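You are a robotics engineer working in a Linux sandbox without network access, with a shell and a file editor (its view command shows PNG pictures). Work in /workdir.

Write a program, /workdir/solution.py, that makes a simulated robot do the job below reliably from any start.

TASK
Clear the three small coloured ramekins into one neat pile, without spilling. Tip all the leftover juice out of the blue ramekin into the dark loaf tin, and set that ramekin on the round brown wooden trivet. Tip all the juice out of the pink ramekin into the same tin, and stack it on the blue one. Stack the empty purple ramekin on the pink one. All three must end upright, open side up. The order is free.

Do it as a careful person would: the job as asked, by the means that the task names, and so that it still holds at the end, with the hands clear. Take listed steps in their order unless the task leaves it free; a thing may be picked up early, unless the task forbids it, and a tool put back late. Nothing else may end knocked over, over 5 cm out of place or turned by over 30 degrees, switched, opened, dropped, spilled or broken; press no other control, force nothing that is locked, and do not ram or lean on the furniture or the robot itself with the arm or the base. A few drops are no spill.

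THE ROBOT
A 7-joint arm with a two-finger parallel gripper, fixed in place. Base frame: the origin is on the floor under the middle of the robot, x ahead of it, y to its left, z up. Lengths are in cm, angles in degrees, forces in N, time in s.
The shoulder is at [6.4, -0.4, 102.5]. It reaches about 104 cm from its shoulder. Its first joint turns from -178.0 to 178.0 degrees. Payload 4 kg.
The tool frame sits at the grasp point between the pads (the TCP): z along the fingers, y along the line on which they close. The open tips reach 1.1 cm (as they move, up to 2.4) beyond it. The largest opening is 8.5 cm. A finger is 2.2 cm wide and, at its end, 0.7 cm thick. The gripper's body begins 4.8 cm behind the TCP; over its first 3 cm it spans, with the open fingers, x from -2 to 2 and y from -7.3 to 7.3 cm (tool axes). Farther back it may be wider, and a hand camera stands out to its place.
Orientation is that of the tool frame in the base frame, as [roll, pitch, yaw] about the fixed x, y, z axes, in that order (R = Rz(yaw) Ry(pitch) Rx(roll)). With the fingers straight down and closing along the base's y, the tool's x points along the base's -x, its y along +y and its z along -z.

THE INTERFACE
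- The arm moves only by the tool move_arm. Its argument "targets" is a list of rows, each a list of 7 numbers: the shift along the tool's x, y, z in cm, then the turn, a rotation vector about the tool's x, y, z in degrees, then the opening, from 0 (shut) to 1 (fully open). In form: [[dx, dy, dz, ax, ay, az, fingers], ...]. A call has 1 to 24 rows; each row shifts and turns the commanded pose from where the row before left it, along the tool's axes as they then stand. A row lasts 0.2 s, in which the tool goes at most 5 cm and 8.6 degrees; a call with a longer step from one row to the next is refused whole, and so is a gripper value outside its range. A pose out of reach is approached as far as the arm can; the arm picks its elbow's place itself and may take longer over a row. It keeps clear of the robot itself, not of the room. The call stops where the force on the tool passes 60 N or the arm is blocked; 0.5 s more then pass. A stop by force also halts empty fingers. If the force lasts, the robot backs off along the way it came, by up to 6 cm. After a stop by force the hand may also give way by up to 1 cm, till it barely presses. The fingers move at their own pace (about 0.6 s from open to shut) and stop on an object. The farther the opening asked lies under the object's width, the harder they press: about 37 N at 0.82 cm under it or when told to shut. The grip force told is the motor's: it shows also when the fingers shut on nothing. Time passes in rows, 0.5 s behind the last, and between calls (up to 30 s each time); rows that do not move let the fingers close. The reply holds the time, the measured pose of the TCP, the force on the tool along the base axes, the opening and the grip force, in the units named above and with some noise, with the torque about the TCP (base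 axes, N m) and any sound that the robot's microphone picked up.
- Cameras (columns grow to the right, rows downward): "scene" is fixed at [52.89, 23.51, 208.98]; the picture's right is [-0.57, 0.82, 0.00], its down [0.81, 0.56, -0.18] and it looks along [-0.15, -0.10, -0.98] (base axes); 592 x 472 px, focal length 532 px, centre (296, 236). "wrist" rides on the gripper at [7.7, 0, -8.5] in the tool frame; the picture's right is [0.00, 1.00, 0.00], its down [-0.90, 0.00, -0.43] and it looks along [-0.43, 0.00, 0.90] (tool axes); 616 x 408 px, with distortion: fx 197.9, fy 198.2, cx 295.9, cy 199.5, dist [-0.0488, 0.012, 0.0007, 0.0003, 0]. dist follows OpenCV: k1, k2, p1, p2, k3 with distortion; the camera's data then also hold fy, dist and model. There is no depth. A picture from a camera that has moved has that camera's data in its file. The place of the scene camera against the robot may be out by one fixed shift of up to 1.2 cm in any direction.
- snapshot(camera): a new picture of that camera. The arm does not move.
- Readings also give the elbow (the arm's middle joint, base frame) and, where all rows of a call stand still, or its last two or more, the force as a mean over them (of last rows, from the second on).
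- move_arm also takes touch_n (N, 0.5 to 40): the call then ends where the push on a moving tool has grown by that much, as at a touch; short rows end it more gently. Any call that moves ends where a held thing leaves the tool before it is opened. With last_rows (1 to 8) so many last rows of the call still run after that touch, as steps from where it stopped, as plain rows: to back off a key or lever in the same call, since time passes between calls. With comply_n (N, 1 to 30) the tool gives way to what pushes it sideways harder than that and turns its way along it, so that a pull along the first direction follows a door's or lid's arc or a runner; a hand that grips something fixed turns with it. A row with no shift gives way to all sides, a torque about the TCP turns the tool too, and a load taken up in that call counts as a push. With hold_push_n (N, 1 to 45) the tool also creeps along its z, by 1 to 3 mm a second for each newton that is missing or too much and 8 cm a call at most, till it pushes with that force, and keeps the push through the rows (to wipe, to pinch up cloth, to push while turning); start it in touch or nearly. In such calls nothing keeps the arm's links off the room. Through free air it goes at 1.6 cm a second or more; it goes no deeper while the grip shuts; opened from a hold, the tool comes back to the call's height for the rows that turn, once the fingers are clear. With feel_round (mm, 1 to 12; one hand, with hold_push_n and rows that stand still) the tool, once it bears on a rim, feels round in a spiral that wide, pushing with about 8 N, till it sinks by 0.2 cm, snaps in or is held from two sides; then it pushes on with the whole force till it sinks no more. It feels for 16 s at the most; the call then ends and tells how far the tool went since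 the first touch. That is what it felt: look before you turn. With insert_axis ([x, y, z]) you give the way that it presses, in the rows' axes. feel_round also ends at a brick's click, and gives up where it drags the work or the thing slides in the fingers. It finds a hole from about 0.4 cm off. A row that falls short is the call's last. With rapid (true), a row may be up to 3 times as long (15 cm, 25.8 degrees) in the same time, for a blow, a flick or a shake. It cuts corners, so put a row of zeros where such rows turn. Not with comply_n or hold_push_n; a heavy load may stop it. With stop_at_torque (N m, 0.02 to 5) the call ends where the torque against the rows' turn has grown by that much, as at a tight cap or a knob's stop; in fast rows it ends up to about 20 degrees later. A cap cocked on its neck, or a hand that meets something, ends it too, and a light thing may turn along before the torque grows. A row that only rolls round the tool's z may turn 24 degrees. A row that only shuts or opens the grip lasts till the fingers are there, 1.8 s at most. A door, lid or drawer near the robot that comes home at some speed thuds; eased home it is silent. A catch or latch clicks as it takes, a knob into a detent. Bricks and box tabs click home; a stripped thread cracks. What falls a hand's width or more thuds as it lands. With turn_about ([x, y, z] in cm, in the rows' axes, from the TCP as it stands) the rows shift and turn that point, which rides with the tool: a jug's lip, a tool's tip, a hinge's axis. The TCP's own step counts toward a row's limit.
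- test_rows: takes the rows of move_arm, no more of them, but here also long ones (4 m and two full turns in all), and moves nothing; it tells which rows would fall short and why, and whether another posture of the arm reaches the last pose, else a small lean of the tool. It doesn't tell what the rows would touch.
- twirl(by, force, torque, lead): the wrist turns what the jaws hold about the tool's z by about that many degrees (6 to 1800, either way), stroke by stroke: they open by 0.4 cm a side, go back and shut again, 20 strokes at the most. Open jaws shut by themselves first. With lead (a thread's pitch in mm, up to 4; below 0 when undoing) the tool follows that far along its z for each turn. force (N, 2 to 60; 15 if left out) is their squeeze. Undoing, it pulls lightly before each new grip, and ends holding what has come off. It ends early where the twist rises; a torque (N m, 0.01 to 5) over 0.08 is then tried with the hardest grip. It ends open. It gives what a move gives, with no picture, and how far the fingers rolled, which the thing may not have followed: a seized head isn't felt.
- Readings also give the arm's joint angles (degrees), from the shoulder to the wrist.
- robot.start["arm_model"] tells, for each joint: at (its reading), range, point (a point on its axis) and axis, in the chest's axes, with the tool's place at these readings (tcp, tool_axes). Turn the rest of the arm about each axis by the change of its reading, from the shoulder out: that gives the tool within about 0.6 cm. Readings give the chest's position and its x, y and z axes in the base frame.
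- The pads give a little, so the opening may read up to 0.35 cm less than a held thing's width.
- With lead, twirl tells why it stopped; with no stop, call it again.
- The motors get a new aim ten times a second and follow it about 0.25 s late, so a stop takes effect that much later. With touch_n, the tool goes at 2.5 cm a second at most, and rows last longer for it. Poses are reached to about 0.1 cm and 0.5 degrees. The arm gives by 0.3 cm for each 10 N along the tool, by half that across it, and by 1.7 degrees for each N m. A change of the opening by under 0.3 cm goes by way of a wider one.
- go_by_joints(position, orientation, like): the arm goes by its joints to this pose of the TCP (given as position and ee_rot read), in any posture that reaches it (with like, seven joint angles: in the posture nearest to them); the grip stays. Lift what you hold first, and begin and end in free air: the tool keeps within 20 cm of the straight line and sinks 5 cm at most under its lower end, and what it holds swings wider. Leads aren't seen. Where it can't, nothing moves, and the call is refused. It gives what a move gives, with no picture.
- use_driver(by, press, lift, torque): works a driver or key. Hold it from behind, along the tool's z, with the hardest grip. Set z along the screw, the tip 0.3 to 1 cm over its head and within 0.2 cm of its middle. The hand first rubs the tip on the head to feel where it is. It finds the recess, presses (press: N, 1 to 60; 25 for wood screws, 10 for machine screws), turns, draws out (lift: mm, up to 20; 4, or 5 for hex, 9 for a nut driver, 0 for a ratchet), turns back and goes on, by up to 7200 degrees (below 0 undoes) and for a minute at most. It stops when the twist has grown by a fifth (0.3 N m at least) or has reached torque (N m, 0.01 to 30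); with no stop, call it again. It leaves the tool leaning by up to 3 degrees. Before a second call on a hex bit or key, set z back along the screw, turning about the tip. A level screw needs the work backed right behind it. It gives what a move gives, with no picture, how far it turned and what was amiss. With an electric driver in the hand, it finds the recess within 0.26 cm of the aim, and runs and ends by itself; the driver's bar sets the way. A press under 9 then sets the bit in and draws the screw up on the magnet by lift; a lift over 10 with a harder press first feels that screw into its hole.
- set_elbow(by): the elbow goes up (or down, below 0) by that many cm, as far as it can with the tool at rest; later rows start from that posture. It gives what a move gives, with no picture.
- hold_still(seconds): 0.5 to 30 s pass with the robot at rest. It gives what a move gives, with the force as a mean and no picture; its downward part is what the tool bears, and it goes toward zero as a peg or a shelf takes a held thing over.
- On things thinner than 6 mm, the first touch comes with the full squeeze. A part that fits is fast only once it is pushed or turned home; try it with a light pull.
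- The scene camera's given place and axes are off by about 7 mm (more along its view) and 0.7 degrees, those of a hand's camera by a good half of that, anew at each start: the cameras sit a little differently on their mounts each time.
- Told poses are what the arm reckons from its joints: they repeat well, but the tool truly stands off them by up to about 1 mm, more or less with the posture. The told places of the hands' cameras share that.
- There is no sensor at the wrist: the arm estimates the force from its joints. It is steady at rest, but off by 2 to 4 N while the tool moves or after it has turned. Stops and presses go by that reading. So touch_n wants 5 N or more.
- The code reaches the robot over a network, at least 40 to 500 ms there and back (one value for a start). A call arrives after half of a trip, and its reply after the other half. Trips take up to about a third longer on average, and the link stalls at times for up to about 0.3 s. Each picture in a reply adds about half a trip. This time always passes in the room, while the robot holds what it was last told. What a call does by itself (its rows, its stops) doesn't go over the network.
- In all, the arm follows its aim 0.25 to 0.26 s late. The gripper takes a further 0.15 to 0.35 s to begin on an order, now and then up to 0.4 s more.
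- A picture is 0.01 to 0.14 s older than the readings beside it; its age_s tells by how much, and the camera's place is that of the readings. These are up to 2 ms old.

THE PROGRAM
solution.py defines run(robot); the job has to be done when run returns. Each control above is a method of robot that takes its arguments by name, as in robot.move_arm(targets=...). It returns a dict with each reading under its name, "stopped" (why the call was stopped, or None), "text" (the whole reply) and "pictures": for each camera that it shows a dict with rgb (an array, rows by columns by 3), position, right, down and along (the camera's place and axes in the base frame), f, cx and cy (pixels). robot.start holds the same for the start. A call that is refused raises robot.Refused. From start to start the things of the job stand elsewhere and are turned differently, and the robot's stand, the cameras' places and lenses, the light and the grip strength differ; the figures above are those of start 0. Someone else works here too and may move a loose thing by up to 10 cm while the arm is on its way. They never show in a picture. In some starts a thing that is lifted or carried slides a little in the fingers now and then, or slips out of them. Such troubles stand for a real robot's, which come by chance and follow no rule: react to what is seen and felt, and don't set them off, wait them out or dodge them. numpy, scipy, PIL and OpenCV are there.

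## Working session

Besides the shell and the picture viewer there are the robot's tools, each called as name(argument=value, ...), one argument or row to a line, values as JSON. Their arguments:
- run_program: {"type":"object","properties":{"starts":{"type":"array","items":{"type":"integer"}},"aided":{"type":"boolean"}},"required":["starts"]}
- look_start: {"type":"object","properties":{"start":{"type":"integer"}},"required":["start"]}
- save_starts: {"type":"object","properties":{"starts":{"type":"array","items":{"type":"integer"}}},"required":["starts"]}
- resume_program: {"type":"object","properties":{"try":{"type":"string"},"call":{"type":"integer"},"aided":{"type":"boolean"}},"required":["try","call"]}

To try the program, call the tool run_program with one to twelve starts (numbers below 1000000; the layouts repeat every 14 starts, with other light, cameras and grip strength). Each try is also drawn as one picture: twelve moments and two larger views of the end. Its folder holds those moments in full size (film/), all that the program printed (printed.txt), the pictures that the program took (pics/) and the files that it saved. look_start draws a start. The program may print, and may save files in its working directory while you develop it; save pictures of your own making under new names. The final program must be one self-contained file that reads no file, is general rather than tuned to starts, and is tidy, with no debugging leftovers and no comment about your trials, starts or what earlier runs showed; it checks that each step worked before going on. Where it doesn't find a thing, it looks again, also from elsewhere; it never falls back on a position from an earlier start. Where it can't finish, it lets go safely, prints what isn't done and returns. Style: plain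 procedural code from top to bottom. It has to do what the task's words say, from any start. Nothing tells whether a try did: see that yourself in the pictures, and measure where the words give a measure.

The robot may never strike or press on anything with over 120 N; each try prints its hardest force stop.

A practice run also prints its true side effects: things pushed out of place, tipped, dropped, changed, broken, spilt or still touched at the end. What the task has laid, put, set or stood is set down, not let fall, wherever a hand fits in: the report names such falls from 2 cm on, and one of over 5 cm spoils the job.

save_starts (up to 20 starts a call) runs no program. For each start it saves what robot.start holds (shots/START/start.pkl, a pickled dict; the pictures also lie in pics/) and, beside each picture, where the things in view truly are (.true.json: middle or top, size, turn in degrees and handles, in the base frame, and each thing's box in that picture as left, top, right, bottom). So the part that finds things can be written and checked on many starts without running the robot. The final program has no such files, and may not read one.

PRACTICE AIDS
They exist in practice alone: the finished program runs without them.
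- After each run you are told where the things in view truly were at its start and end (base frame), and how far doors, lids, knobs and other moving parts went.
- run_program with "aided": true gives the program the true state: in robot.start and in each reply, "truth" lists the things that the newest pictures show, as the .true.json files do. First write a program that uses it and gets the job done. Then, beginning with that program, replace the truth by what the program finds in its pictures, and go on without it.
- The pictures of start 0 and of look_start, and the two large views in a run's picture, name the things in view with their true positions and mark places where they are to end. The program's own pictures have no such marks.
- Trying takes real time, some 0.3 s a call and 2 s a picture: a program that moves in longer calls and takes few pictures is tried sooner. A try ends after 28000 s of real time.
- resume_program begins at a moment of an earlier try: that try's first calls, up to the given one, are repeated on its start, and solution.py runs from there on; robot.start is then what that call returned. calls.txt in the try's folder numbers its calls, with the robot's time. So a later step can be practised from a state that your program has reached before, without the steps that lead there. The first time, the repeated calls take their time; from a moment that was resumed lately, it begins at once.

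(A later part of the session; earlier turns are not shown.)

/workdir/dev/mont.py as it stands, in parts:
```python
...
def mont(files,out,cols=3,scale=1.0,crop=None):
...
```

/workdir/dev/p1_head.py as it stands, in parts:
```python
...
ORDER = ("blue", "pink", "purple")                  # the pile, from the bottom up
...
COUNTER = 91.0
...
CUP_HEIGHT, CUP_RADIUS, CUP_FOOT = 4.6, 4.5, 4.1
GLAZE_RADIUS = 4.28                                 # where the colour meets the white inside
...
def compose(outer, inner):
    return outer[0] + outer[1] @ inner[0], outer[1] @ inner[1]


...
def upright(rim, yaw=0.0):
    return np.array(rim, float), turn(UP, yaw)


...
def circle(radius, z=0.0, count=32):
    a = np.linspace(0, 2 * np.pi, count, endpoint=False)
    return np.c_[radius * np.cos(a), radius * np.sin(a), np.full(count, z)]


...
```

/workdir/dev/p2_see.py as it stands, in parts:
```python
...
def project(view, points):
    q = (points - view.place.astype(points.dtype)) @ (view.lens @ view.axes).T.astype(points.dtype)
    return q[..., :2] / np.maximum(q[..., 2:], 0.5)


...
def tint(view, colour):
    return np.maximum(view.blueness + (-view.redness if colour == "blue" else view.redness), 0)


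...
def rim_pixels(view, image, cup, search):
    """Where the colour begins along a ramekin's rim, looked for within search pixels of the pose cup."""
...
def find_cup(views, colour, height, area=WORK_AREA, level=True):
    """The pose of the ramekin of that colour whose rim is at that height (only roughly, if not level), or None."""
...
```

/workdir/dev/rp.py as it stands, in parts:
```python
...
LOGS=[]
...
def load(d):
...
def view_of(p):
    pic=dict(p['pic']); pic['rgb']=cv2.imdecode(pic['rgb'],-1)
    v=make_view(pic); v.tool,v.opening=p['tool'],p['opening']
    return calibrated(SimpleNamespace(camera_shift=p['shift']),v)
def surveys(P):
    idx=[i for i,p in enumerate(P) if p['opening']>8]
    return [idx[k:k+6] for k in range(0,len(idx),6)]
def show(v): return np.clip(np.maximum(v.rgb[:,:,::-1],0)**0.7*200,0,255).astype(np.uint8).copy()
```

```bash
cd /workdir && cat dev/lg.py dev/rp.py dev/t5.py dev/st.py; python3 dev/lg.py runs/008_start50 | cut -c1-220 | head -220
```

```text
import sys,re
# compact log: truth only when changed
last={}
skip=tuple(sys.argv[2].split(',')) if len(sys.argv)>2 else ('sent','cand','hue','route','fit','pouryaw')
lo,hi=(int(x) for x in sys.argv[3].split('-')) if len(sys.argv)>3 else (0,9999)
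n=0
for l in open(sys.argv[1]+'/log.txt'):
    l=l.rstrip()
    if l.startswith('PIC'):
        n=int(l.split()[1])
        items=re.findall(r'[a-z]{3}\[[^\]]*\]\d*',l); new=[i for i in items if i not in last]
        last=set(items)
        if lo<=n<=hi and (new or len(sys.argv)>3): print('PIC',n,*new)
        continue
    if l.startswith(skip) and 'STOP' not in l: continue
    if lo<=n<=hi: print(re.sub(r' +',' ',l)[:200])
import pickle,sys,glob,time,os
import numpy as np,cv2
src=''.join(open(f'/workdir/dev/{p}').read() for p in ('p1_head.py','p2_see.py','p3_move.py','p4_job.py'))
exec(src)
from mont import mont
np.set_printoptions(precision=2,suppress=True,linewidth=200)
LOGS=[]
def DBG(*a): LOGS.append(' '.join(f'{x:.2f}' if isinstance(x,float) else str(x) for x in a))
def MAP(j): return ''
def load(d):
    out=[]
    with open(d+'/pics.pkl','rb') as f:
        while True:
            try: out.append(pickle.load(f))
            except EOFError: break
    sh=next((p['shift'] for p in out if p['shift'] is not None),np.zeros(3))
    for p in out: p['shift']=sh
    return out
def view_of(p):
    pic=dict(p['pic']); pic['rgb']=cv2.imdecode(pic['rgb'],-1)
    v=make_view(pic); v.tool,v.opening=p['tool'],p['opening']
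    return calibrated(SimpleNamespace(camera_shift=p['shift']),v)
def surveys(P):
    idx=[i for i,p in enumerate(P) if p['opening']>8]
    return [idx[k:k+6] for k in range(0,len(idx),6)]
def show(v): return np.clip(np.maximum(v.rgb[:,:,::-1],0)**0.7*200,0,255).astype(np.uint8).copy()
from rp import *
for d in sorted(glob.glob('../runs/007*')):
    P=load(d); S=surveys(P)
    for k in (0,1):
        V=[view_of(P[i]) for i in S[k]]
        pts=without_specks(np.vstack([raised_points(V[:3]),raised_points(V[3:])]))
        hi=pts[(pts[:,0]<64)&(pts[:,0]>26)&(pts[:,2]>101)&(pts[:,1]<40)]
        print(d[-7:],k,len(pts),len(hi),hi.mean(0) if len(hi) else '',end='; ')
    errs=[]
    for i,p in enumerate(P):
        if p['hold'] is None and p['opening']<3:
            v=view_of(p); T=[t for t in p['truth'] if t['name']=='ramekin']
            c=max([t for t in T if apart(t['centre'],p['tool'][0])<5.5],key=lambda t:t['centre'][2],default=None)
            if c is None: continue
            rim=np.array(c['centre'])+[0,0,2.3]
            col=ORDER[T.index(c)] if len(T)==3 else None
            if col is None: continue
            f=refind_cup(v,col,upright(rim+[0.8,-0.9,0])); errs.append(round(apart(f[0],rim),2) if f else None)
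    print([float(e) if e is not None else e for e in errs])
import sys,re,glob,numpy as np
np.set_printoptions(precision=2,suppress=True,linewidth=200)
num=lambda s:[float(x) for x in re.findall(r'-?\d+\.?\d*',s)]
for d in sorted(glob.glob('runs/'+sys.argv[1]+'*'),key=lambda d:int(d.split('start')[1])):
    try: L=open(d+'/log.txt').read().splitlines()
    except: continue
    q=np.array([num(re.search(r'q=\[[^\]]*\]',l)[0]) for l in L if l.startswith('sent')])
    el=min(num(re.search(r'el=\d+',l)[0])[0] for l in L if l.startswith('sent'))
    out=[];prev=None;col=''
    for l in L:
        if l.startswith('grip'):
            prev=None;col=l.split()[1]; v=num(l); side=v[0]; c=v[2:4] if side==1 else v[5:7]; out.append(f'|{col[:2]}{side:+.0f} c{c[0]:.1f} y{c[1]:.0f}')
        if l.startswith('pouryaw'): out.append('p%.1f'%num(l)[0])
        if l.startswith('held'):
            v=np.array(num(l)); h=v[3:9]
            if prev is not None and (np.abs(h-prev)[:3].max()>0.3 or np.abs(h-prev)[3:].max()>5): out.append(f'slide{np.abs(h-prev)[:3].max():.1f}/{np.abs(h-prev)[3:].max():.0f}')
            prev=h
        if l.startswith('foot') and (not 'True' in l or np.abs(num(l)[:3]).max()>0.25): out.append('foot'+str(num(l)[:3]))
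        if l.startswith('SETB'): out.append('SB:'+l[8:][-28:])
        if l.startswith('route') and num(l)[1]>70: out.append('route%.0f'%num(l)[1])
    tin=min(num(l)[3] for l in L if l.startswith('tin')); tv=min(num(l)[2] for l in L if l.startswith('trivet'))
    print(d[5:],'el',el,'|q|',np.abs(q).max(0).astype(int),'q6min',q[:,5].min(),'tin',tin,'tv',tv,*out)
begin
gap 9.00
gap 9.00
gap 9.00
gap 9.00
gap 9.00
gap 9.00
shift [ 0.02 -0.11 -0.02]
tin [49.75 26.88 14. ] 0.86 [1. 1. 0.77 0.55]
trivet [ 52.6 -26.6] 0.97 0.66
survey blue [49.75 26.88 14. ] [ 52.6 -26.6 92.8] {pink: ([42.67 -5.32 95.55] 0.05), purple: ([58.33 -5.01 95.46] 0.10), blue: ([53.78 9.4 95.82] 10.60)}
grip blue 1 {1: (0.15 1.13), -1: (0.52 21.13)}
gap (5.91 0)
gap (5.32 0)
gap (2.95 2)
gap (3.22 2)
held [ 53.69 9.51 103.65] [ 0.61 -0.08 0.74] [-1.31 25.98 -4.27] juice 0.54
gap (7.91 0)
gap (9.38 0)
held [ 46.76 16.96 105.55] [ 0.04 -0.17 -1.62] [ 2.51 5.7 -5.03] juice 0.81
tin [49.12 26.88 13. ] 1.00 [1. 1. 0.89 0.85]
gap (10.36 0)
gap (6.13 7)
held [ 47.33 31.14 102.3 ] [-0. -0.15 -1.38] [ 3.03 5.56 -5.06] juice 0.72
tin [49.75 26.5 15. ] 0.92 [1. 1. 0.98 0.98]
gap (5.87 7)
gap (3.64 19)
gap (4.32 10)
held [ 47.45 30.84 102. ] [-0.13 -0.17 -1.52] [-3.39 7.02 -4.69] juice 0.00
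gap (7.31 7)
gap (9.46 0)
held [ 42.9 -26.33 102.15] [-0.07 -0.1 -2.44] [ 7.51 10.23 -5.47] juice 0.00
trivet [ 52.8 -26.8] 1.00 0.64
gap (7.14 0)
sent 7 {} t=85.9 p=[52.55, -22.2, 103.32] op=0.0 F=[-2.1, -1.0, -1.2] q=[1, 10, 22, 111, 18, 28, -16] el=144 STOP stopped in row 7: the held thing left the tool; the commanded pose is now the measured
SETBACK the blue ramekin slipped out of the fingers
gap (8.57 0)
gap (13.28 3)
gap (28.07 7)
gap (28.28 7)
gap (27.64 7)
gap (13.14 7)
gap (13.47 7)
gap (11.17 7)
tin [49.75 26.88 14. ] 0.84 [0.99 0.96 0.85 0.84]
trivet [ 52.6 -26.4] 0.85 0.64
survey blue [49.75 26.88 14. ] [ 52.6 -26.4 92.8] {blue: ([ 50.38 -22.38 97.39] 0.03), pink: ([42.66 -5.33 95.54] 0.05), purple: ([58.32 -5.02 95.47] 0.09)}
grip blue 1 {1: (0.16 -26.76), -1: (0.34 -36.76)}
gap (6.42 0)
gap (5.77 0)
gap (2.63 0)
gap (3.27 0)
held [ 50.76 -22.59 102.69] [ 0.08 0.02 -0.11] [-2.61 -0.76 -0.01] juice 0.00
gap (9.60 7)
held [ 42.81 -26.58 102.75] [ 0.13 0.08 -0.06] [-2.18 -0.35 -0.02] juice 0.00
trivet [ 53. -27.] 1.00 0.61
gap (2.95 7)
held [ 53. -27.08 97.84] [ 0.08 -0.03 -0.17] [-2.3 -2.45 0.01] juice 0.00
trivet [ 53.2 -27.2] 1.00 0.55
gap (1.45 7)
sent 10 {touch_n: 6} t=139.5 p=[54.63, -23.16, 98.08] op=0.73 F=[0.1, 1.1, 0.6] q=[-4, 21, 26, 100, -10, 39, 4] el=142 STOP stopped in row 9: the force on the tool changed by as much as was asked; the
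held [ 53.05 -27.03 94.99] [ 0.1 0.01 -0.12] [-2.99 -2.61 -0. ] juice 0.00
foot True [ 0.04 -0.07 -0.11] 0.96
gap (0.74 7)
stacked [0. 0.09 4.57]
gap (4.85 7)
gap (28.07 7)
gap (28.26 7)
gap (27.64 7)
gap (13.69 7)
gap (13.96 7)
gap (11.32 7)
tin [49.75 26.75 14. ] 0.84 [0.99 0.96 0.85 0.84]
trivet [ 52.6 -26.8] 0.86 0.62
survey pink [49.75 26.75 14. ] [ 52.6 -26.8 92.8] {blue: ([ 52.72 -26.76 97.38] 0.03), pink: ([42.67 -5.32 95.55] 0.05), purple: ([58.32 -5.03 95.48] 0.09)}
grip pink 1 {1: (0.26 -8.26), -1: (0.27 -8.26)}
gap (7.47 0)
gap (5.76 0)
gap (2.46 0)
gap (3.13 0)
sent 8 {} t=186.1 p=[43.06, -1.27, 105.54] op=0.0 F=[0.4, -0.2, -1.6] q=[14, -7, 7, 117, 14, 47, -21] el=144 STOP stopped in row 8: the held thing left the tool; the commanded pose is now the measured
SETBACK the pink ramekin slipped out of the fingers
gap (12.40 0)
gap (18.42 0)
gap (28.89 0)
gap (29.11 0)
gap (30.06 0)
gap (12.92 7)
gap (13.39 7)
gap (10.94 7)
tin [49.75 26.88 14. ] 0.84 [0.99 0.96 0.84 0.84]
trivet [ 52.6 -26.8] 0.83 0.62
survey pink [49.75 26.88 14. ] [ 52.6 -26.8 92.8] {blue: ([ 52.68 -26.8 97.39] 0.05), pink: ([43.69 -2.63 95.53] 0.04), purple: ([58.32 -5.04 95.47] 0.10)}
grip pink 1 {1: (0.27 -3.98), -1: (0.28 -3.98)}
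gap (7.46 0)
gap (5.73 0)
gap (2.43 0)
gap (3.11 0)
sent 8 {} t=228.6 p=[43.71, 1.37, 105.22] op=0.0 F=[-0.4, -1.2, -0.4] q=[23, -6, 13, 117, 15, 47, -22] el=144 STOP stopped in row 8: the held thing left the tool; the commanded pose is now the measure
SETBACK the pink ramekin slipped out of the fingers
gap (12.09 0)
gap (18.08 7)
gap (28.90 0)
gap (29.06 0)
gap (30.12 0)
gap (12.92 7)
gap (13.44 7)
gap (10.94 7)
tin [49.75 26.88 14. ] 0.84 [0.99 0.97 0.84 0.83]
trivet [ 52.6 -26.8] 0.83 0.62
survey pink [49.75 26.88 14. ] [ 52.6 -26.8 92.8] {blue: ([ 52.71 -26.79 97.38] 0.04), pink: ([44.06 -1.52 95.53] 0.02), purple: ([58.34 -5.03 95.47] 0.09)}
grip pink 1 {1: (0.27 -2.29), -1: (0.28 -2.29)}
gap (7.45 0)
gap (5.72 0)
gap (2.42 0)
gap (3.07 0)
held [ 44.52 -1.75 102.84] [ 0.17 -0.04 0.13] [-0.76 -0.1 -0.3 ] juice 0.95
gap (8.86 0)
held [ 45.8 16.2 107.4] [ 0.14 -0.1 -0.04] [-1.07 -2.42 -0.28] juice 0.81
tin [50.25 26.75 13. ] 1.00 [1. 0.84 0.79 0.73]
gap (4.77 7)
held [ 49.5 31.15 102.15] [ 0.17 -0.1 -0.03] [-0.99 -2.56 -0.27] juice 0.69
tin [49.88 27.38 10. ] 1.00 [1. 1. 1. 0.91]
gap (4.74 7)
gap (3.31 11)
gap (3.49 11)
held [ 49.46 31.21 102.05] [ 0.21 -0.08 -0.02] [-1.28 -2.27 -0.28] juice 0.00
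gap (6.09 7)
gap (7.18 0)
held [ 42.71 -26.83 102.56] [ 0.26 -0.01 -0.03] [-1.24 -1.67 -0.29] juice 0.00
trivet [ 52.8 -26.8] 1.00 0.50
gap (6.12 0)
held [ 52.95 -27.03 102.62] [ 0.26 -0.01 -0.01] [-0.98 -1.81 -0.28] juice 0.00
trivet [ 53.4 -27. ] 1.00 0.53
gap (4.40 0)
sent 10 {touch_n: 6} t=317.9 p=[54.45, -23.03, 102.65] op=0.75 F=[-0.3, -0.4, 1.3] q=[7, 20, 41, 95, -14, 47, 7] el=142 STOP stopped in row 8: the force on the tool changed by as much as was asked; th
held [ 52.99 -26.97 99.72] [ 0.27 -0.03 -0.01] [-0.68 -1.85 -0.28] juice 0.00
foot True [0.05 0.01 0.02] 0.65
gap (3.72 0)
stacked [0. 0.06 4.55]
gap (4.36 7)
gap (29.01 0)
gap (29.23 0)
gap (30.34 0)
gap (12.92 7)
gap (13.35 7)
gap (11.31 7)
tin [49.75 26.88 14. ] 0.84 [0.96 0.96 0.84 0.8 ]
trivet [ 52.8 -26.6] 0.72 0.61
survey purple [49.75 26.88 14. ] [ 52.8 -26.6 92.8] {pink: ([ 52.67 -26.78 101.89] 0.25), purple: ([58.33 -5.02 95.48] 0.09)}
grip purple 1 {1: (0.30 -5.48), -1: (0.31 -5.48)}
gap (4.54 7)
gap (5.17 20)
gap (2.40 0)
gap (3.09 0)
held [ 58.64 -5.35 102.77] [ 0.24 -0.03 -0.02] [-5.42 1.77 -0.28] juice 0.00
gap (6.34 7)
gap (6.40 7)
held [ 43.03 -26.64 107.18] [ 0.2 0.01 -0.19] [-3.62 -0.48 -0.21] juice 0.00
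trivet [ 53.4 -26.8] 0.71 0.45
gap (6.11 7)
held [ 53. -26.91 107.31] [ 0.22 0.01 -0.05] [-2.97 -0.56 -0.2 ] juice 0.00
trivet [ 53.4 -27. ] 1.00 0.49
gap (4.25 0)
sent 10 {touch_n: 6} t=378.3 p=[54.29, -22.95, 107.26] op=0.75 F=[0.2, -0.2, -2.1] q=[14, 18, 51, 91, -18, 54, 11] el=142 STOP stopped in row 9: the force on the tool changed by as much as was asked; 
held [ 52.82 -26.82 104.23] [ 0.25 0.03 -0. ] [-3.38 0.69 -0.24] juice 0.00
foot True [-0.13 0.1 -0.07] 1.52
gap (3.41 0)
stacked [0.01 0.04 4.58]
gap (3.92 7)
gap (28.81 0)
gap (29.07 0)
gap (28.65 7)
gap (13.14 7)
gap (13.42 7)
gap (11.17 7)
tin [49.75 26.75 14. ] 0.84 [0.96 0.96 0.96 0.83]
trivet [ 52.6 -26.6] 0.76 0.62
survey None [49.75 26.75 14. ] [ 52.6 -26.6 92.8] {purple: ([ 52.58 -26.81 106.42] 0.18)}
```

```bash
cd /workdir/dev && cat > t6.py <<'E'
from rp import *
for d in ['../runs/008_start50','../runs/008_start48']:
    P=load(d); S=surveys(P)
    V=[view_of(P[i]) for i in S[0]]
    for col in ORDER:
        LOGS.clear()
        c=find_cup(V,col,COUNTER+CUP_HEIGHT)
        print(d,col,c and c[0]); print('\n'.join('   '+l for l in LOGS))
E
python3 t6.py; cat mont.py; for d in ../runs/008_*; do echo $d; grep -h "^fit" $d/log.txt | awk '{print $(NF-1)}' | sort -n | head -8 | tr '\n' ' '; echo; done
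```

```text
../runs/008_start50 blue None
   cand blue 95.60 [54.   9.5] 0.63
   fit blue [54.1   9.41 95.65] [ 0.1  -0.09  0.05  0.08 -0.06] 0.52 0.73
   hue None
   cand blue 95.60 [88.5  31.88] 0.32
   fit blue [88.16 31.67 95.6 ] [-0.34 -0.2   0.    0.   -0.02] 0.23 0.75
   hue None
   cand blue 95.60 [58.12 -4.75] 0.31
   fit blue [58.27 -4.84 95.64] [ 0.15 -0.09  0.04  0.03  0.03] 0.61 0.81
   hue 59.992252
   cand blue 95.60 [ 86.5  -22.12] 0.22
../runs/008_start50 pink [42.67 -5.32 95.55]
   cand pink 95.60 [58.25 -4.88] 0.90
   fit pink [58.33 -5.01 95.46] [ 0.08 -0.14 -0.14  0.07  0.06] 0.98 0.22
   hue 58.55893
   cand pink 95.60 [42.88 -5.25] 0.80
   fit pink [42.67 -5.32 95.55] [-0.21 -0.07 -0.05  0.05  0.01] 0.97 0.25
   hue 7.3854165
../runs/008_start50 purple [58.33 -5.01 95.46]
   cand purple 95.60 [58.25 -4.88] 0.90
   fit purple [58.33 -5.01 95.46] [ 0.08 -0.14 -0.14  0.07  0.06] 0.98 0.22
   hue 58.55893
../runs/008_start48 blue [67.91 -1.39 95.65]
   cand blue 95.60 [68.12 -1.38] 0.61
   fit blue [67.91 -1.39 95.65] [-0.21 -0.01  0.05  0.01 -0.05] 0.84 0.44
   hue 111.53134
../runs/008_start48 pink [51.67  0.51 95.57]
   cand pink 95.60 [51.62  0.5 ] 0.99
   fit pink [51.67  0.51 95.57] [ 0.05  0.01 -0.03  0.01  0.02] 1.00 0.21
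   hue 3.505462
../runs/008_start48 purple [ 68.41 -15.44  95.56]
   cand purple 95.60 [51.62  0.5 ] 0.99
   fit purple [51.67  0.51 95.57] [ 0.05  0.01 -0.03  0.01  0.02] 1.00 0.21
   hue 3.505462
   cand purple 95.60 [ 68.38 -15.38] 0.78
   fit purple [ 68.41 -15.44  95.56] [ 0.04 -0.07 -0.04  0.05 -0.06] 0.98 0.27
   hue 60.66311
import sys,cv2,numpy as np
def mont(files,out,cols=3,scale=1.0,crop=None):
    ims=[]
    for f in files:
        im=cv2.imread(f) if isinstance(f,str) else f
        if crop: im=im[crop[1]:crop[3],crop[0]:crop[2]]
        im=cv2.resize(im,None,fx=scale,fy=scale,interpolation=cv2.INTER_CUBIC if scale>1 else cv2.INTER_AREA)
        if isinstance(f,str): cv2.putText(im,f.split('/')[-1][:-4],(3,14),0,0.5,(0,255,0),1)
        ims.append(im)
    h=max(i.shape[0] for i in ims); w=max(i.shape[1] for i in ims)
    rows=(len(ims)+cols-1)//cols
    M=np.zeros((h*rows,w*cols,3),np.uint8)
    for k,i in enumerate(ims): M[k//cols*h:k//cols*h+i.shape[0],k%cols*w:k%cols*w+i.shape[1]]=i
    cv2.imwrite(out,M)
if __name__=='__main__':
    mont(sys.argv[4:],sys.argv[1],int(sys.argv[2]),float(sys.argv[3]))
../runs/008_start45
0.32 0.72 0.76 0.77 0.80 0.82 0.89 0.90 
../runs/008_start47
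0.12 0.28 0.30 0.78 0.81 0.86 0.96 0.97 
../runs/008_start48
0.19 0.28 0.48 0.69 0.83 0.84 0.87 0.89 
../runs/008_start49
0.33 0.82 0.87 0.91 0.92 0.94 0.96 0.96 
../runs/008_start50
0.23 0.26 0.27 0.28 0.30 0.30 0.52 0.61 
../runs/008_start51
0.19 0.24 0.33 0.77 0.82 0.88 0.88 0.89 
../runs/008_start52
0.23 0.33 0.67 0.76 0.79 0.83 0.83 0.83 
../runs/008_start53
0.21 0.38 0.79 0.86 0.89 0.90 0.94 0.95 
../runs/008_start54
0.30 0.81 0.85 0.92 0.92 0.99 1.00 1.00 
../runs/008_start55
0.28 0.29 0.75 0.89 0.89 0.94 0.96 0.97 
../runs/008_start56
0.30 0.30 0.80 0.87 0.91 0.94 0.95 0.97 
../runs/008_start62
0.13 0.30 0.83 0.85 0.92 0.97 0.97 0.99 
```

```bash
cd /workdir/dev && cat > t7.py <<'E'
from rp import *
d='../runs/008_start50'
P=load(d); S=surveys(P)
V=[view_of(P[i]) for i in S[0]]
cup=upright((54.1,9.41,95.6))
ims=[];ims2=[]
for v in V:
    im=show(v); t=tint(v,'blue'); c=project(v,cup[0][None])[0]
    x0,y0=int(c[0])-40,int(c[1])-40
    x0=max(x0,0);y0=max(y0,0)
    Z=4
    a=cv2.resize(im[y0:y0+80,x0:x0+80],None,fx=Z,fy=Z,interpolation=cv2.INTER_CUBIC)
    b=cv2.resize(np.clip(t[y0:y0+80,x0:x0+80]*1200,0,255).astype(np.uint8),None,fx=Z,fy=Z,interpolation=cv2.INTER_NEAREST); b=cv2.cvtColor(b,cv2.COLOR_GRAY2BGR)
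    r=rim_pixels(v,t,cup,4)
    for p in r.pixels: cv2.circle(b,tuple(np.round((p-(x0,y0)+0.5)*Z).astype(int)),1,(0,0,255),-1)
    for p in project(v,cup[0]+circle(GLAZE_RADIUS,0,40)): cv2.circle(b,tuple(np.round((p-(x0,y0)+0.5)*Z).astype(int)),1,(0,255,0),-1)
    ims.append(a);ims2.append(b)
mont(ims[:3]+ims2[:3]+ims[3:]+ims2[3:],'../pics/z.png',3)
E
python3 t7.py
```

```text
(no output)
```

View /workdir/pics/z.png

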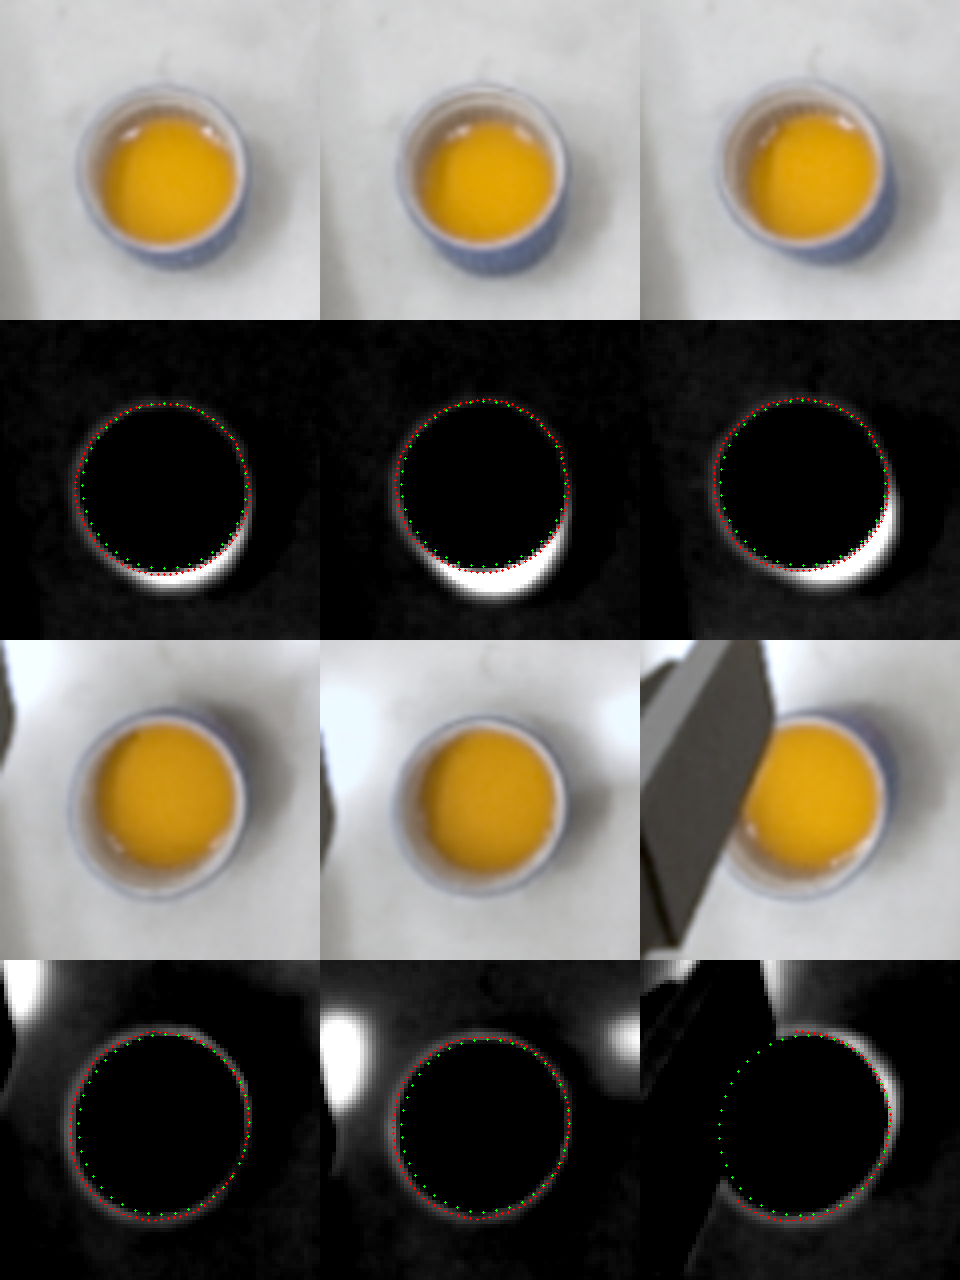

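```bash
cd /workdir && python3 dev/st.py 007 | cut -c1-420; python3 dev/st.py 008 | cut -c1-420; for d in runs/007* runs/008*; do echo -n "$d: "; grep -h "^gap (" $d/log.txt | tr -d '()' | awk '{print $2}' | sort -g | head -3 | tr '\n' ' '; echo; done
```

```text
007_start28 el 122.0 |q| [ 63  63  77 131  86  96  53] q6min 33.0 tin 0.73 tv 0.68 |bl+1 c0.2 y-2 p0.1 |pi+1 c0.3 y-2 p0.1 |pu+1 c0.2 y-14 SB:in is no longer where it was |pu+1 c0.3 y-9
007_start29 el 120.0 |q| [ 37  66  37 120  81  90  55] q6min 30.0 tin 0.82 tv 0.69 |bl+1 c0.2 y1 p0.5 |pi+1 c0.8 y35 p0.1 slide0.3/4 |pu+1 c0.2 y-16
007_start30 el 119.0 |q| [ 56  68  64 124  89  90  64] q6min 27.0 tin 0.8 tv 0.69 |bl+1 c0.3 y-7 p0.1 |pi+1 c0.2 y17 p0.6 |pu+1 c0.2 y-1
007_start31 el 133.0 |q| [ 58  45  62 131  94 101  72] q6min 25.0 tin 0.69 tv 0.68 |bl+1 c0.2 y-2 p0.6 |pi+1 c0.3 y-10 p0.3 slide0.1/7 |pu+1 c0.3 y-27 SB:in is no longer where it was |pu+1 c0.3 y-21 slide0.2/5
007_start32 el 116.0 |q| [ 38  72  48 122  66  91  25] q6min 26.0 tin 0.78 tv 0.72 |bl+1 c0.3 y-6 p0.1 slide0.1/6 |pi+1 c0.3 y13 p0.1 |pu+1 c0.3 y-9 SB:e wall of the purple ramekin |pu+1 c0.3 y-19
007_start34 el 134.0 |q| [109  42 100 143 118 117  82] q6min 39.0 tin 0.72 tv 0.73 |bl+1 c0.6 y-31 route113 p12.5 |pi+1 c1.8 y61 p13.8 |pu+1 c0.4 y6
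007_start37 el 132.0 |q| [ 42  46  46 129  84 100  65] q6min 26.0 tin 0.77 tv 0.71 |bl+1 c1.2 y40 route91 p0.4 |pi+1 c0.6 y9 p0.4 |pu+1 c0.3 y-26
007_start39 el 126.0 |q| [ 52  56  44 128  82  97  55] q6min 27.0 tin 0.86 tv 0.71 |bl+1 c0.8 y36 p1.3 |pi+1 c0.4 y-2 p1.5 |pu+1 c0.2 y-8
007_start41 el 129.0 |q| [ 75  50  39 124  92  93  97] q6min 26.0 tin 0.84 tv 0.72 |bl-1 c6.7 y-19 p3.7 route71 |pi+1 c2.0 y59 p0.6 |pu+1 c0.3 y-18 SB:n slipped out of the fingers |pu+1 c0.3 y-16 SB:n slipped out of the fingers |pu+1 c0.3 y-16
008_start45 el 134.0 |q| [ 54  42  60 131  93 106  73] q6min 27.0 tin 0.69 tv 0.67 |bl+1 c0.2 y-2 p0.6 |pi+1 c0.3 y-9 p0.6 p0.3 |pu+1 c0.3 y-27
008_start47 el 130.0 |q| [ 61  49  58 125  92  99  55] q6min 26.0 tin 0.83 tv 0.71 |bl+1 c0.2 y8 SB:n slipped out of the fingers |bl+1 c0.2 y8 p0.1 slide0.4/4 |pi+1 c0.3 y5 p0.1 slide0.3/8 |pu+1 c0.3 y-11
008_start48 el 132.0 |q| [ 46  45  35 120  92 104  60] q6min 26.0 tin 0.68 tv 0.7 |bl+1 c0.4 y-21 SB:n slipped out of the fingers |bl+1 c0.4 y-8 p0.1 |pi+1 c0.3 y11 p0.2 |pu+1 c0.4 y-4
008_start49 el 133.0 |q| [ 42  43  36 130  89 104  74] q6min 27.0 tin 0.67 tv 0.7 |bl+1 c0.4 y16 p0.8 |pi+1 c0.2 y-21 p0.4 |pu+1 c0.2 y-46
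008_start50 el 110.0 |q| [ 55  81  84 132  95  96  65] q6min 12.0 tin 0.84 tv 0.71 |bl+1 c0.1 y1 slide2.4/20 p0.1 slide0.1/6 slide0.9/11 SB:n slipped out of the fingers |bl+1 c0.2 y-27 |pi+1 c0.3 y-8 SB:n slipped out of the fingers |pi+1 c0.3 y-4 SB:n slipped out of the fingers |pi+1 c0.3 y-2 p0.3 |pu+1 c0.3 y-5
008_start51 el 134.0 |q| [ 51  41  60 132  93 107  74] q6min 26.0 tin 0.76 tv 0.66 |bl+1 c0.8 y30 p0.3 |pi+1 c0.6 y-11 p0.4 |pu+1 c0.2 y-26 SB:in is no longer where it was |pu+1 c0.2 y-34
008_start52 el 128.0 |q| [ 45  53  40 130  83  91  55] q6min 27.0 tin 0.74 tv 0.67 |bl+1 c0.2 y5 p0.1 slide0.4/8 |pi+1 c0.3 y3 p0.2 |pu+1 c0.3 y-12 SB:in is no longer where it was |pu+1 c0.2 y-6
008_start53 el 131.0 |q| [ 69  47  63 130 108 105  81] q6min 26.0 tin 0.84 tv 0.7 |bl+1 c0.4 y26 p1.1 |pi+1 c0.4 y-2 p0.5 |pu+1 c0.2 y-9
008_start54 el 125.0 |q| [ 42  59  44 118  82  90  51] q6min 28.0 tin 0.84 tv 0.67 |bl+1 c0.2 y14 p0.3 |pi+1 c0.3 y-20 p0.1 |pu+1 c0.2 y-12
008_start55 el 125.0 |q| [ 50  58  50 123  82  90  95] q6min 27.0 tin 0.84 tv 0.68 |bl+1 c0.6 y31 p0.4 |pi+1 c1.8 y59 p0.1 |pu+1 c0.2 y-18
008_start56 el 119.0 |q| [ 60  68  64 131  83  93  58] q6min 28.0 tin 0.71 tv 0.73 |bl+1 c0.3 y8 p0.2 |pi+1 c0.3 y-2 p0.1 |pu+1 c0.3 y-14
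008_start62 el 133.0 |q| [ 40  44  23 122  94  92  68] q6min 26.0 tin 0.7 tv 0.72 |bl+1 c0.3 y-11 p0.2 |pi+1 c0.4 y20 p0.2 |pu+1 c0.4 y6
runs/007_start28: 
runs/007_start29: 
runs/007_start30: 
runs/007_start31: 
runs/007_start32: 
runs/007_start34: 
runs/007_start37: 
runs/007_start39: 
runs/007_start41: 
runs/008_start45: 2.45 2.45 2.55 
runs/008_start47: 2.40 2.47 2.52 
runs/008_start48: 2.39 2.56 2.58 
runs/008_start49: 2.49 2.50 2.55 
runs/008_start50: 0.74 1.45 2.40 
runs/008_start51: 2.13 2.25 2.50 
runs/008_start52: 2.46 2.51 2.59 
runs/008_start53: 1.89 2.18 2.39 
runs/008_start54: 2.50 2.55 2.62 
runs/008_start55: 2.33 2.37 2.47 
runs/008_start56: 2.46 2.48 2.51 
runs/008_start62: 2.50 2.51 2.58 
```

```bash
cd /workdir && ls runs/008_start50; cat runs/008_start50/printed.txt; for d in runs/008_start47 runs/008_start48 runs/007_start41; do echo $d; grep -E "^(held|grip|SETB)" $d/log.txt | sed 's/  */ /g' | cut -c1-120; done
```

```text
calls.txt
film
film.png
log.pkl
log.txt
pics
pics.pkl
printed.txt
solution.py
Setback: the blue ramekin slipped out of the fingers.
Setback: the pink ramekin slipped out of the fingers.
Setback: the pink ramekin slipped out of the fingers.
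Done: the juice is in the tin and the three ramekins are piled on the trivet.
runs/008_start47
grip blue 1 {1: (0.23 8.05), -1: (0.23 8.05)}
SETBACK the blue ramekin slipped out of the fingers
grip blue 1 {1: (0.23 8.44), -1: (0.23 8.44)}
held [ 61.34 8.24 102.74] [0.27 0.04 0.07] [ 0.1 1.64 -0.04] juice 0.94
held [ 48.39 19.88 107.52] [ 0.28 -0.13 -0.11] [-1.3 0.08 -0.03] juice 0.69
held [ 50. 34.81 102.38] [ 0.26 -0.08 0.14] [ 0.49 0.53 -0.05] juice 0.60
held [ 49.89 34.71 102.02] [ 0.31 -0.01 0.07] [-1.58 0.45 -0.04] juice 0.00
held [ 43.61 -26.96 102.55] [ 0.32 0.03 -0.32] [ 0.09 -3.23 -0. ] juice 0.00
held [ 53.08 -27.02 98. ] [ 0.36 -0.01 -0.37] [ 0.57 -5.16 0. ] juice 0.00
held [ 52.95 -27.03 95.16] [ 0.36 -0.01 -0.4 ] [-0.11 -4.92 -0.03] juice 0.00
grip pink 1 {1: (0.29 4.67), -1: (0.29 4.67)}
held [ 47.17 3.48 102.97] [0.06 0.02 0.22] [0.64 0.94 0.09] juice 0.96
held [ 48.62 19.31 107.42] [ 0.03 -0.09 0.07] [-0.1 -2.58 0.05] juice 0.83
held [ 50.14 34.63 102.22] [ 0.02 -0.07 0.13] [-0.25 -2.61 0.05] juice 0.85
held [ 50.27 34.74 102.15] [0.03 0.03 0.11] [ 0.08 -6.7 0.07] juice 0.00
held [ 43.6 -27.21 102.6 ] [-0.01 0.03 -0.17] [ -1.11 -14.33 -0.04] juice 0.00
held [ 53.04 -26.84 102.79] [-0.03 0.04 -0.04] [ -0.51 -14.66 0.05] juice 0.00
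held [ 53.08 -26.98 99.75] [-0.04 0.06 -0.06] [ -0.51 -15.09 0.05] juice 0.00
grip purple 1 {1: (0.26 -11.18), -1: (0.33 -11.18)}
held [ 56.06 -9.93 102.75] [ 0.17 0.09 -0.01] [-0.77 0.74 0.18] juice 0.00
held [ 43.38 -26.86 107.39] [0.14 0.1 0.05] [-0.6 -0.11 0.18] juice 0.00
held [ 53.27 -27. 107.28] [0.15 0.14 0.06] [-0.21 -0.31 0.18] juice 0.00
held [ 53.22 -26.98 104.44] [0.17 0.12 0.06] [-0.8 0.26 0.18] juice 0.00
runs/008_start48
grip blue 1 {1: (0.37 -21.28), -1: (0.26 -11.28)}
SETBACK the blue ramekin slipped out of the fingers
grip blue 1 {1: (0.44 -7.91), -1: (0.06 2.09)}
held [ 70.42 2.24 102.38] [ 0.26 0.07 -0.4 ] [-3.01 3.43 0.12] juice 0.90
held [ 47.08 7.48 107.75] [ 0.29 0.08 -0.28] [-2.13 3.88 0.08] juice 0.82
held [ 52.32 21.51 102.13] [ 0.27 0.03 -0.21] [-1.81 3.23 0.08] juice 0.67
held [ 52.21 21.43 101.93] [ 0.31 0.01 -0.49] [-5.85 5.68 0.15] juice 0.00
held [ 53.03 -31.9 103.01] [ 0.25 -0.02 -0.21] [-2.27 3.77 0.05] juice 0.00
held [ 62.92 -31.95 97.97] [ 0.22 0.04 -0.2 ] [-2.44 3.45 0.06] juice 0.00
held [ 63.03 -32.09 95.35] [ 0.22 0.01 -0.27] [-2.96 3.62 0.08] juice 0.00
grip pink 1 {1: (0.27 10.62), -1: (0.23 0.62)}
held [ 52. 0.58 102.88] [0.19 0.05 0.17] [-1.32 -1.03 -0.04] juice 0.97
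held [ 47.02 7.58 107.74] [0.17 0.1 0.26] [-0.77 -1.11 -0.04] juice 0.94
held [ 52.25 21.49 102.04] [0.18 0.07 0.23] [-1.82 -0.78 -0.05] juice 0.93
held [ 52.23 21.63 102.13] [0.18 0.14 0.29] [-1.68 -1.06 -0.05] juice 0.00
held [ 52.59 -32.06 102.57] [0.14 0.11 0.25] [-1.16 -0.8 -0.04] juice 0.00
held [ 62.98 -32.18 102.58] [0.17 0.02 0.19] [-1.94 -0.49 -0.05] juice 0.00
held [ 63.12 -31.93 99.86] [0.15 0.06 0.22] [-1.36 -0.69 -0.05] juice 0.00
grip purple 1 {1: (0.36 -3.90), -1: (0.33 -23.90)}
held [ 68.51 -15.53 102.74] [ 0.17 0. -0.01] [-3.49 2.93 0.01] juice 0.00
held [ 52.98 -31.89 107.39] [0.13 0.05 0.17] [-1.72 2.28 -0.02] juice 0.00
held [ 63.14 -31.8 107.29] [0.07 0.07 0.22] [-0.79 1.74 -0.03] juice 0.00
held [ 63.13 -31.97 104.5 ] [0.12 0.05 0.17] [-1.36 2.03 -0.03] juice 0.00
runs/007_start41
grip blue -1 {1: (10.77 71.10), -1: (6.74 -18.90)}
held [ 75.86 1.15 102.85] [ 0.17 -0.01 0.1 ] [-0.49 0.6 -0.05] juice 0.77
held [ 43.52 21.65 107.68] [ 0.2 -0.14 0.12] [-0.82 1.02 -0.05] juice 0.97
held [ 56.39 14.87 102.07] [ 0.23 -0.08 0.09] [ 0.13 0.65 -0.05] juice 0.96
held [ 56.36 14.77 102.08] [ 0.2 -0.14 0.05] [ 0.52 1.88 -0.06] juice 0.00
held [ 53.38 -22.59 102.66] [0.19 0.02 0.07] [ 0.58 0.96 -0.06] juice 0.00
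held [ 57.61 -31.78 98.16] [0.18 0. 0.11] [ 0.52 0.17 -0.06] juice 0.00
held [ 57.62 -31.74 95.09] [0.21 0.01 0.04] [ 1.76 1.2 -0.06] juice 0.00
grip pink 1 {1: (2.00 59.08), -1: (0.30 -0.92)}
held [ 53.76 -0.83 102.89] [ 0.17 -0.12 0.23] [-0.64 0.06 0.28] juice 0.96
held [ 48.29 8.85 107.94] [ 0.21 -0.05 0.43] [1.34 2.13 0.28] juice 0.94
held [ 54.22 22.72 101.98] [ 0.27 -0.04 0.32] [ 0.59 -0.33 0.26] juice 0.80
held [ 53.82 22.81 102.1 ] [ 0.17 -0.02 0.24] [-0.71 0.07 0.25] juice 0.00
held [ 47.84 -31.41 102.39] [0.23 0.01 0.1 ] [-0.7 -2.72 0.29] juice 0.00
held [ 57.64 -31.69 102.75] [0.22 0. 0.18] [ 0.05 -2.92 0.3 ] juice 0.00
held [ 57.7 -31.78 99.73] [ 0.27 -0.02 0.06] [-0.15 -4.77 0.3 ] juice 0.00
grip purple 1 {1: (0.27 -18.19), -1: (0.27 -18.19)}
SETBACK the purple ramekin slipped out of the fingers
grip purple 1 {1: (0.27 -16.07), -1: (0.27 -16.07)}
SETBACK the purple ramekin slipped out of the fingers
grip purple 1 {1: (0.26 -15.97), -1: (0.26 -15.97)}
held [ 46.96 -11.81 102.77] [0.19 0.02 0.04] [-1.51 1.45 -0.08] juice 0.00
held [ 47.87 -31.56 107.35] [0.17 0.11 0.07] [-1.95 1.14 -0.07] juice 0.00
held [ 57.77 -31.8 107.27] [0.16 0.13 0.07] [-1.31 1.09 -0.08] juice 0.00
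held [ 57.77 -31.9 104.15] [0.22 0.08 0.06] [-2.4 1.77 -0.08] juice 0.00
```

```bash
cd /workdir/dev && grep -E "^(PIC|sent|fit|held)" ../runs/008_start50/log.txt | sed 's/  */ /g' | cut -c1-150 | sed -n 30,62p; cat > t7.py <<'E'
from rp import *
d='../runs/008_start50'
P=load(d)
ims=[]
for i in (7,8,9,10,11,12):
    v=view_of(P[i]); im=show(v)
    h=P[i+1]['hold'] if P[i]['hold'] is not None else None
    if h is not None:
        cup=compose(v.tool,h)
        for p in project(v,cup[0]+circle(GLAZE_RADIUS,0,40)@cup[1].T): cv2.circle(im,tuple(np.round(p).astype(int)),1,(0,255,0),-1)
    cv2.putText(im,str(i),(205,80),0,0.6,(0,0,255),2)
    ims.append(im[60:408,200:560])
mont(ims,'../pics/z.png',3)
E
python3 t7.py
```

```text
fit blue [ 54.52 9.2 105.77] [ 0.5 -0.15 0.74 -1.67 26.68] 0.67 0.14
held [ 53.69 9.51 103.65] [ 0.61 -0.08 0.74] [-1.31 25.98 -4.27] juice 0.54
sent 9 {} t=51.2 p=[42.57, 19.12, 111.03] op=0.6 F=[0.7, -1.6, -5.4] q=[32, -16, 7, 130, -11, 16, 20] el=143 
sent 2 {} t=52.5 p=[42.53, 19.08, 109.41] op=0.52 F=[-1.5, -1.5, -4.6] q=[36, -15, 10, 132, -13, 12, 23] el=143 
PIC 9 
fit blue [ 46.18 16.4 107.7 ] [ 0.48 0.24 -2.37 14.5 -14.68] 1.00 0.06
held [ 46.76 16.96 105.55] [ 0.04 -0.17 -1.62] [ 2.51 5.7 -5.03] juice 0.81
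sent 2 {} t=55.9 p=[42.54, 19.13, 111.25] op=0.52 F=[-0.5, -0.4, -4.8] q=[33, -17, 8, 129, -12, 16, 21] el=143 
sent 7 {} t=58.4 p=[44.75, 34.73, 106.21] op=0.52 F=[-1.1, -0.1, -4.2] q=[23, 16, -37, 98, 39, 52, -49] el=143 
PIC 10 
fit blue [ 47.32 31.12 104.6 ] [-0.08 -0.01 0.23 0.53 0.09] 1.00 0.05
held [ 47.33 31.14 102.3 ] [-0. -0.15 -1.38] [ 3.03 5.56 -5.06] juice 0.72
sent 18 {} t=63.5 p=[47.04, 29.23, 110.61] op=0.47 F=[-0.1, -1.8, -2.8] q=[-48, 31, -75, 111, -43, 31, 27] el=139 
sent 18 {} t=67.9 p=[49.85, 22.31, 112.11] op=0.44 F=[-1.0, -2.4, -2.7] q=[-55, 81, -84, 116, -55, 30, 46] el=110 
sent 12 {} t=71.0 p=[49.85, 22.3, 112.07] op=0.44 F=[-1.3, -2.0, -2.1] q=[-55, 81, -84, 116, -55, 30, 46] el=110 
sent 19 {} t=75.7 p=[44.91, 34.78, 106.03] op=0.47 F=[-0.3, 0.3, -3.3] q=[29, 15, -30, 98, 37, 50, -47] el=143 
PIC 11 
fit blue [ 47.39 31.09 104.28] [-0.09 -0.07 -0.14 -6.45 -1.37] 1.00 0.24
held [ 47.45 30.84 102. ] [-0.13 -0.17 -1.52] [-3.39 7.02 -4.69] juice 0.00
sent 3 {} t=77.8 p=[44.89, 34.78, 111.02] op=0.47 F=[-0.4, -0.6, -5.7] q=[28, 13, -31, 90, 32, 58, -41] el=144 
sent 21 {} t=82.8 p=[43.86, -22.71, 107.47] op=0.47 F=[-0.2, 0.7, -5.3] q=[-7, -4, 25, 114, -2, 37, 8] el=144 
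PIC 12 
fit blue [ 42.81 -26.76 104.41] [ 0.21 0.02 -0.9 11.17 -2.17] 0.97 0.12
held [ 42.9 -26.33 102.15] [-0.07 -0.1 -2.44] [ 7.51 10.23 -5.47] juice 0.00
sent 7 {} t=85.9 p=[52.55, -22.2, 103.32] op=0.0 F=[-2.1, -1.0, -1.2] q=[1, 10, 22, 111, 18, 28, -16] el=144 STOP stopped in row 7: the held thing lef
sent 2 {} t=87.4 p=[52.53, -22.23, 103.46] op=2.6 F=[-2.0, -0.3, -1.4] q=[1, 9, 22, 111, 18, 28, -16] el=144 
sent 7 {} t=89.6 p=[52.51, -22.2, 108.88] op=2.6 F=[-1.6, 1.0, -2.8] q=[1, 6, 21, 104, 16, 38, -13] el=144 
sent 13 {} t=93.1 p=[35.01, 2.93, 126.06] op=2.6 F=[-0.9, 0.8, -2.2] q=[13, -18, 1, 86, 5, 87, -11] el=142 
sent 2 {} t=94.8 p=[35.07, 3.0, 126.04] op=8.53 F=[-0.8, 0.4, -1.4] q=[13, -18, 2, 86, 5, 87, -10] el=142 
PIC 13 
sent 3 {} t=96.5 p=[29.94, 2.96, 125.97] op=8.53 F=[0.4, 1.3, -1.7] q=[12, -24, -1, 90, 5, 90, -12] el=141 
PIC 14 
sent 4 {} t=98.4 p=[35.06, -2.98, 126.04] op=8.53 F=[-0.8, 0.0, -0.7] q=[14, -19, 12, 87, 4, 87, 0] el=142 
```

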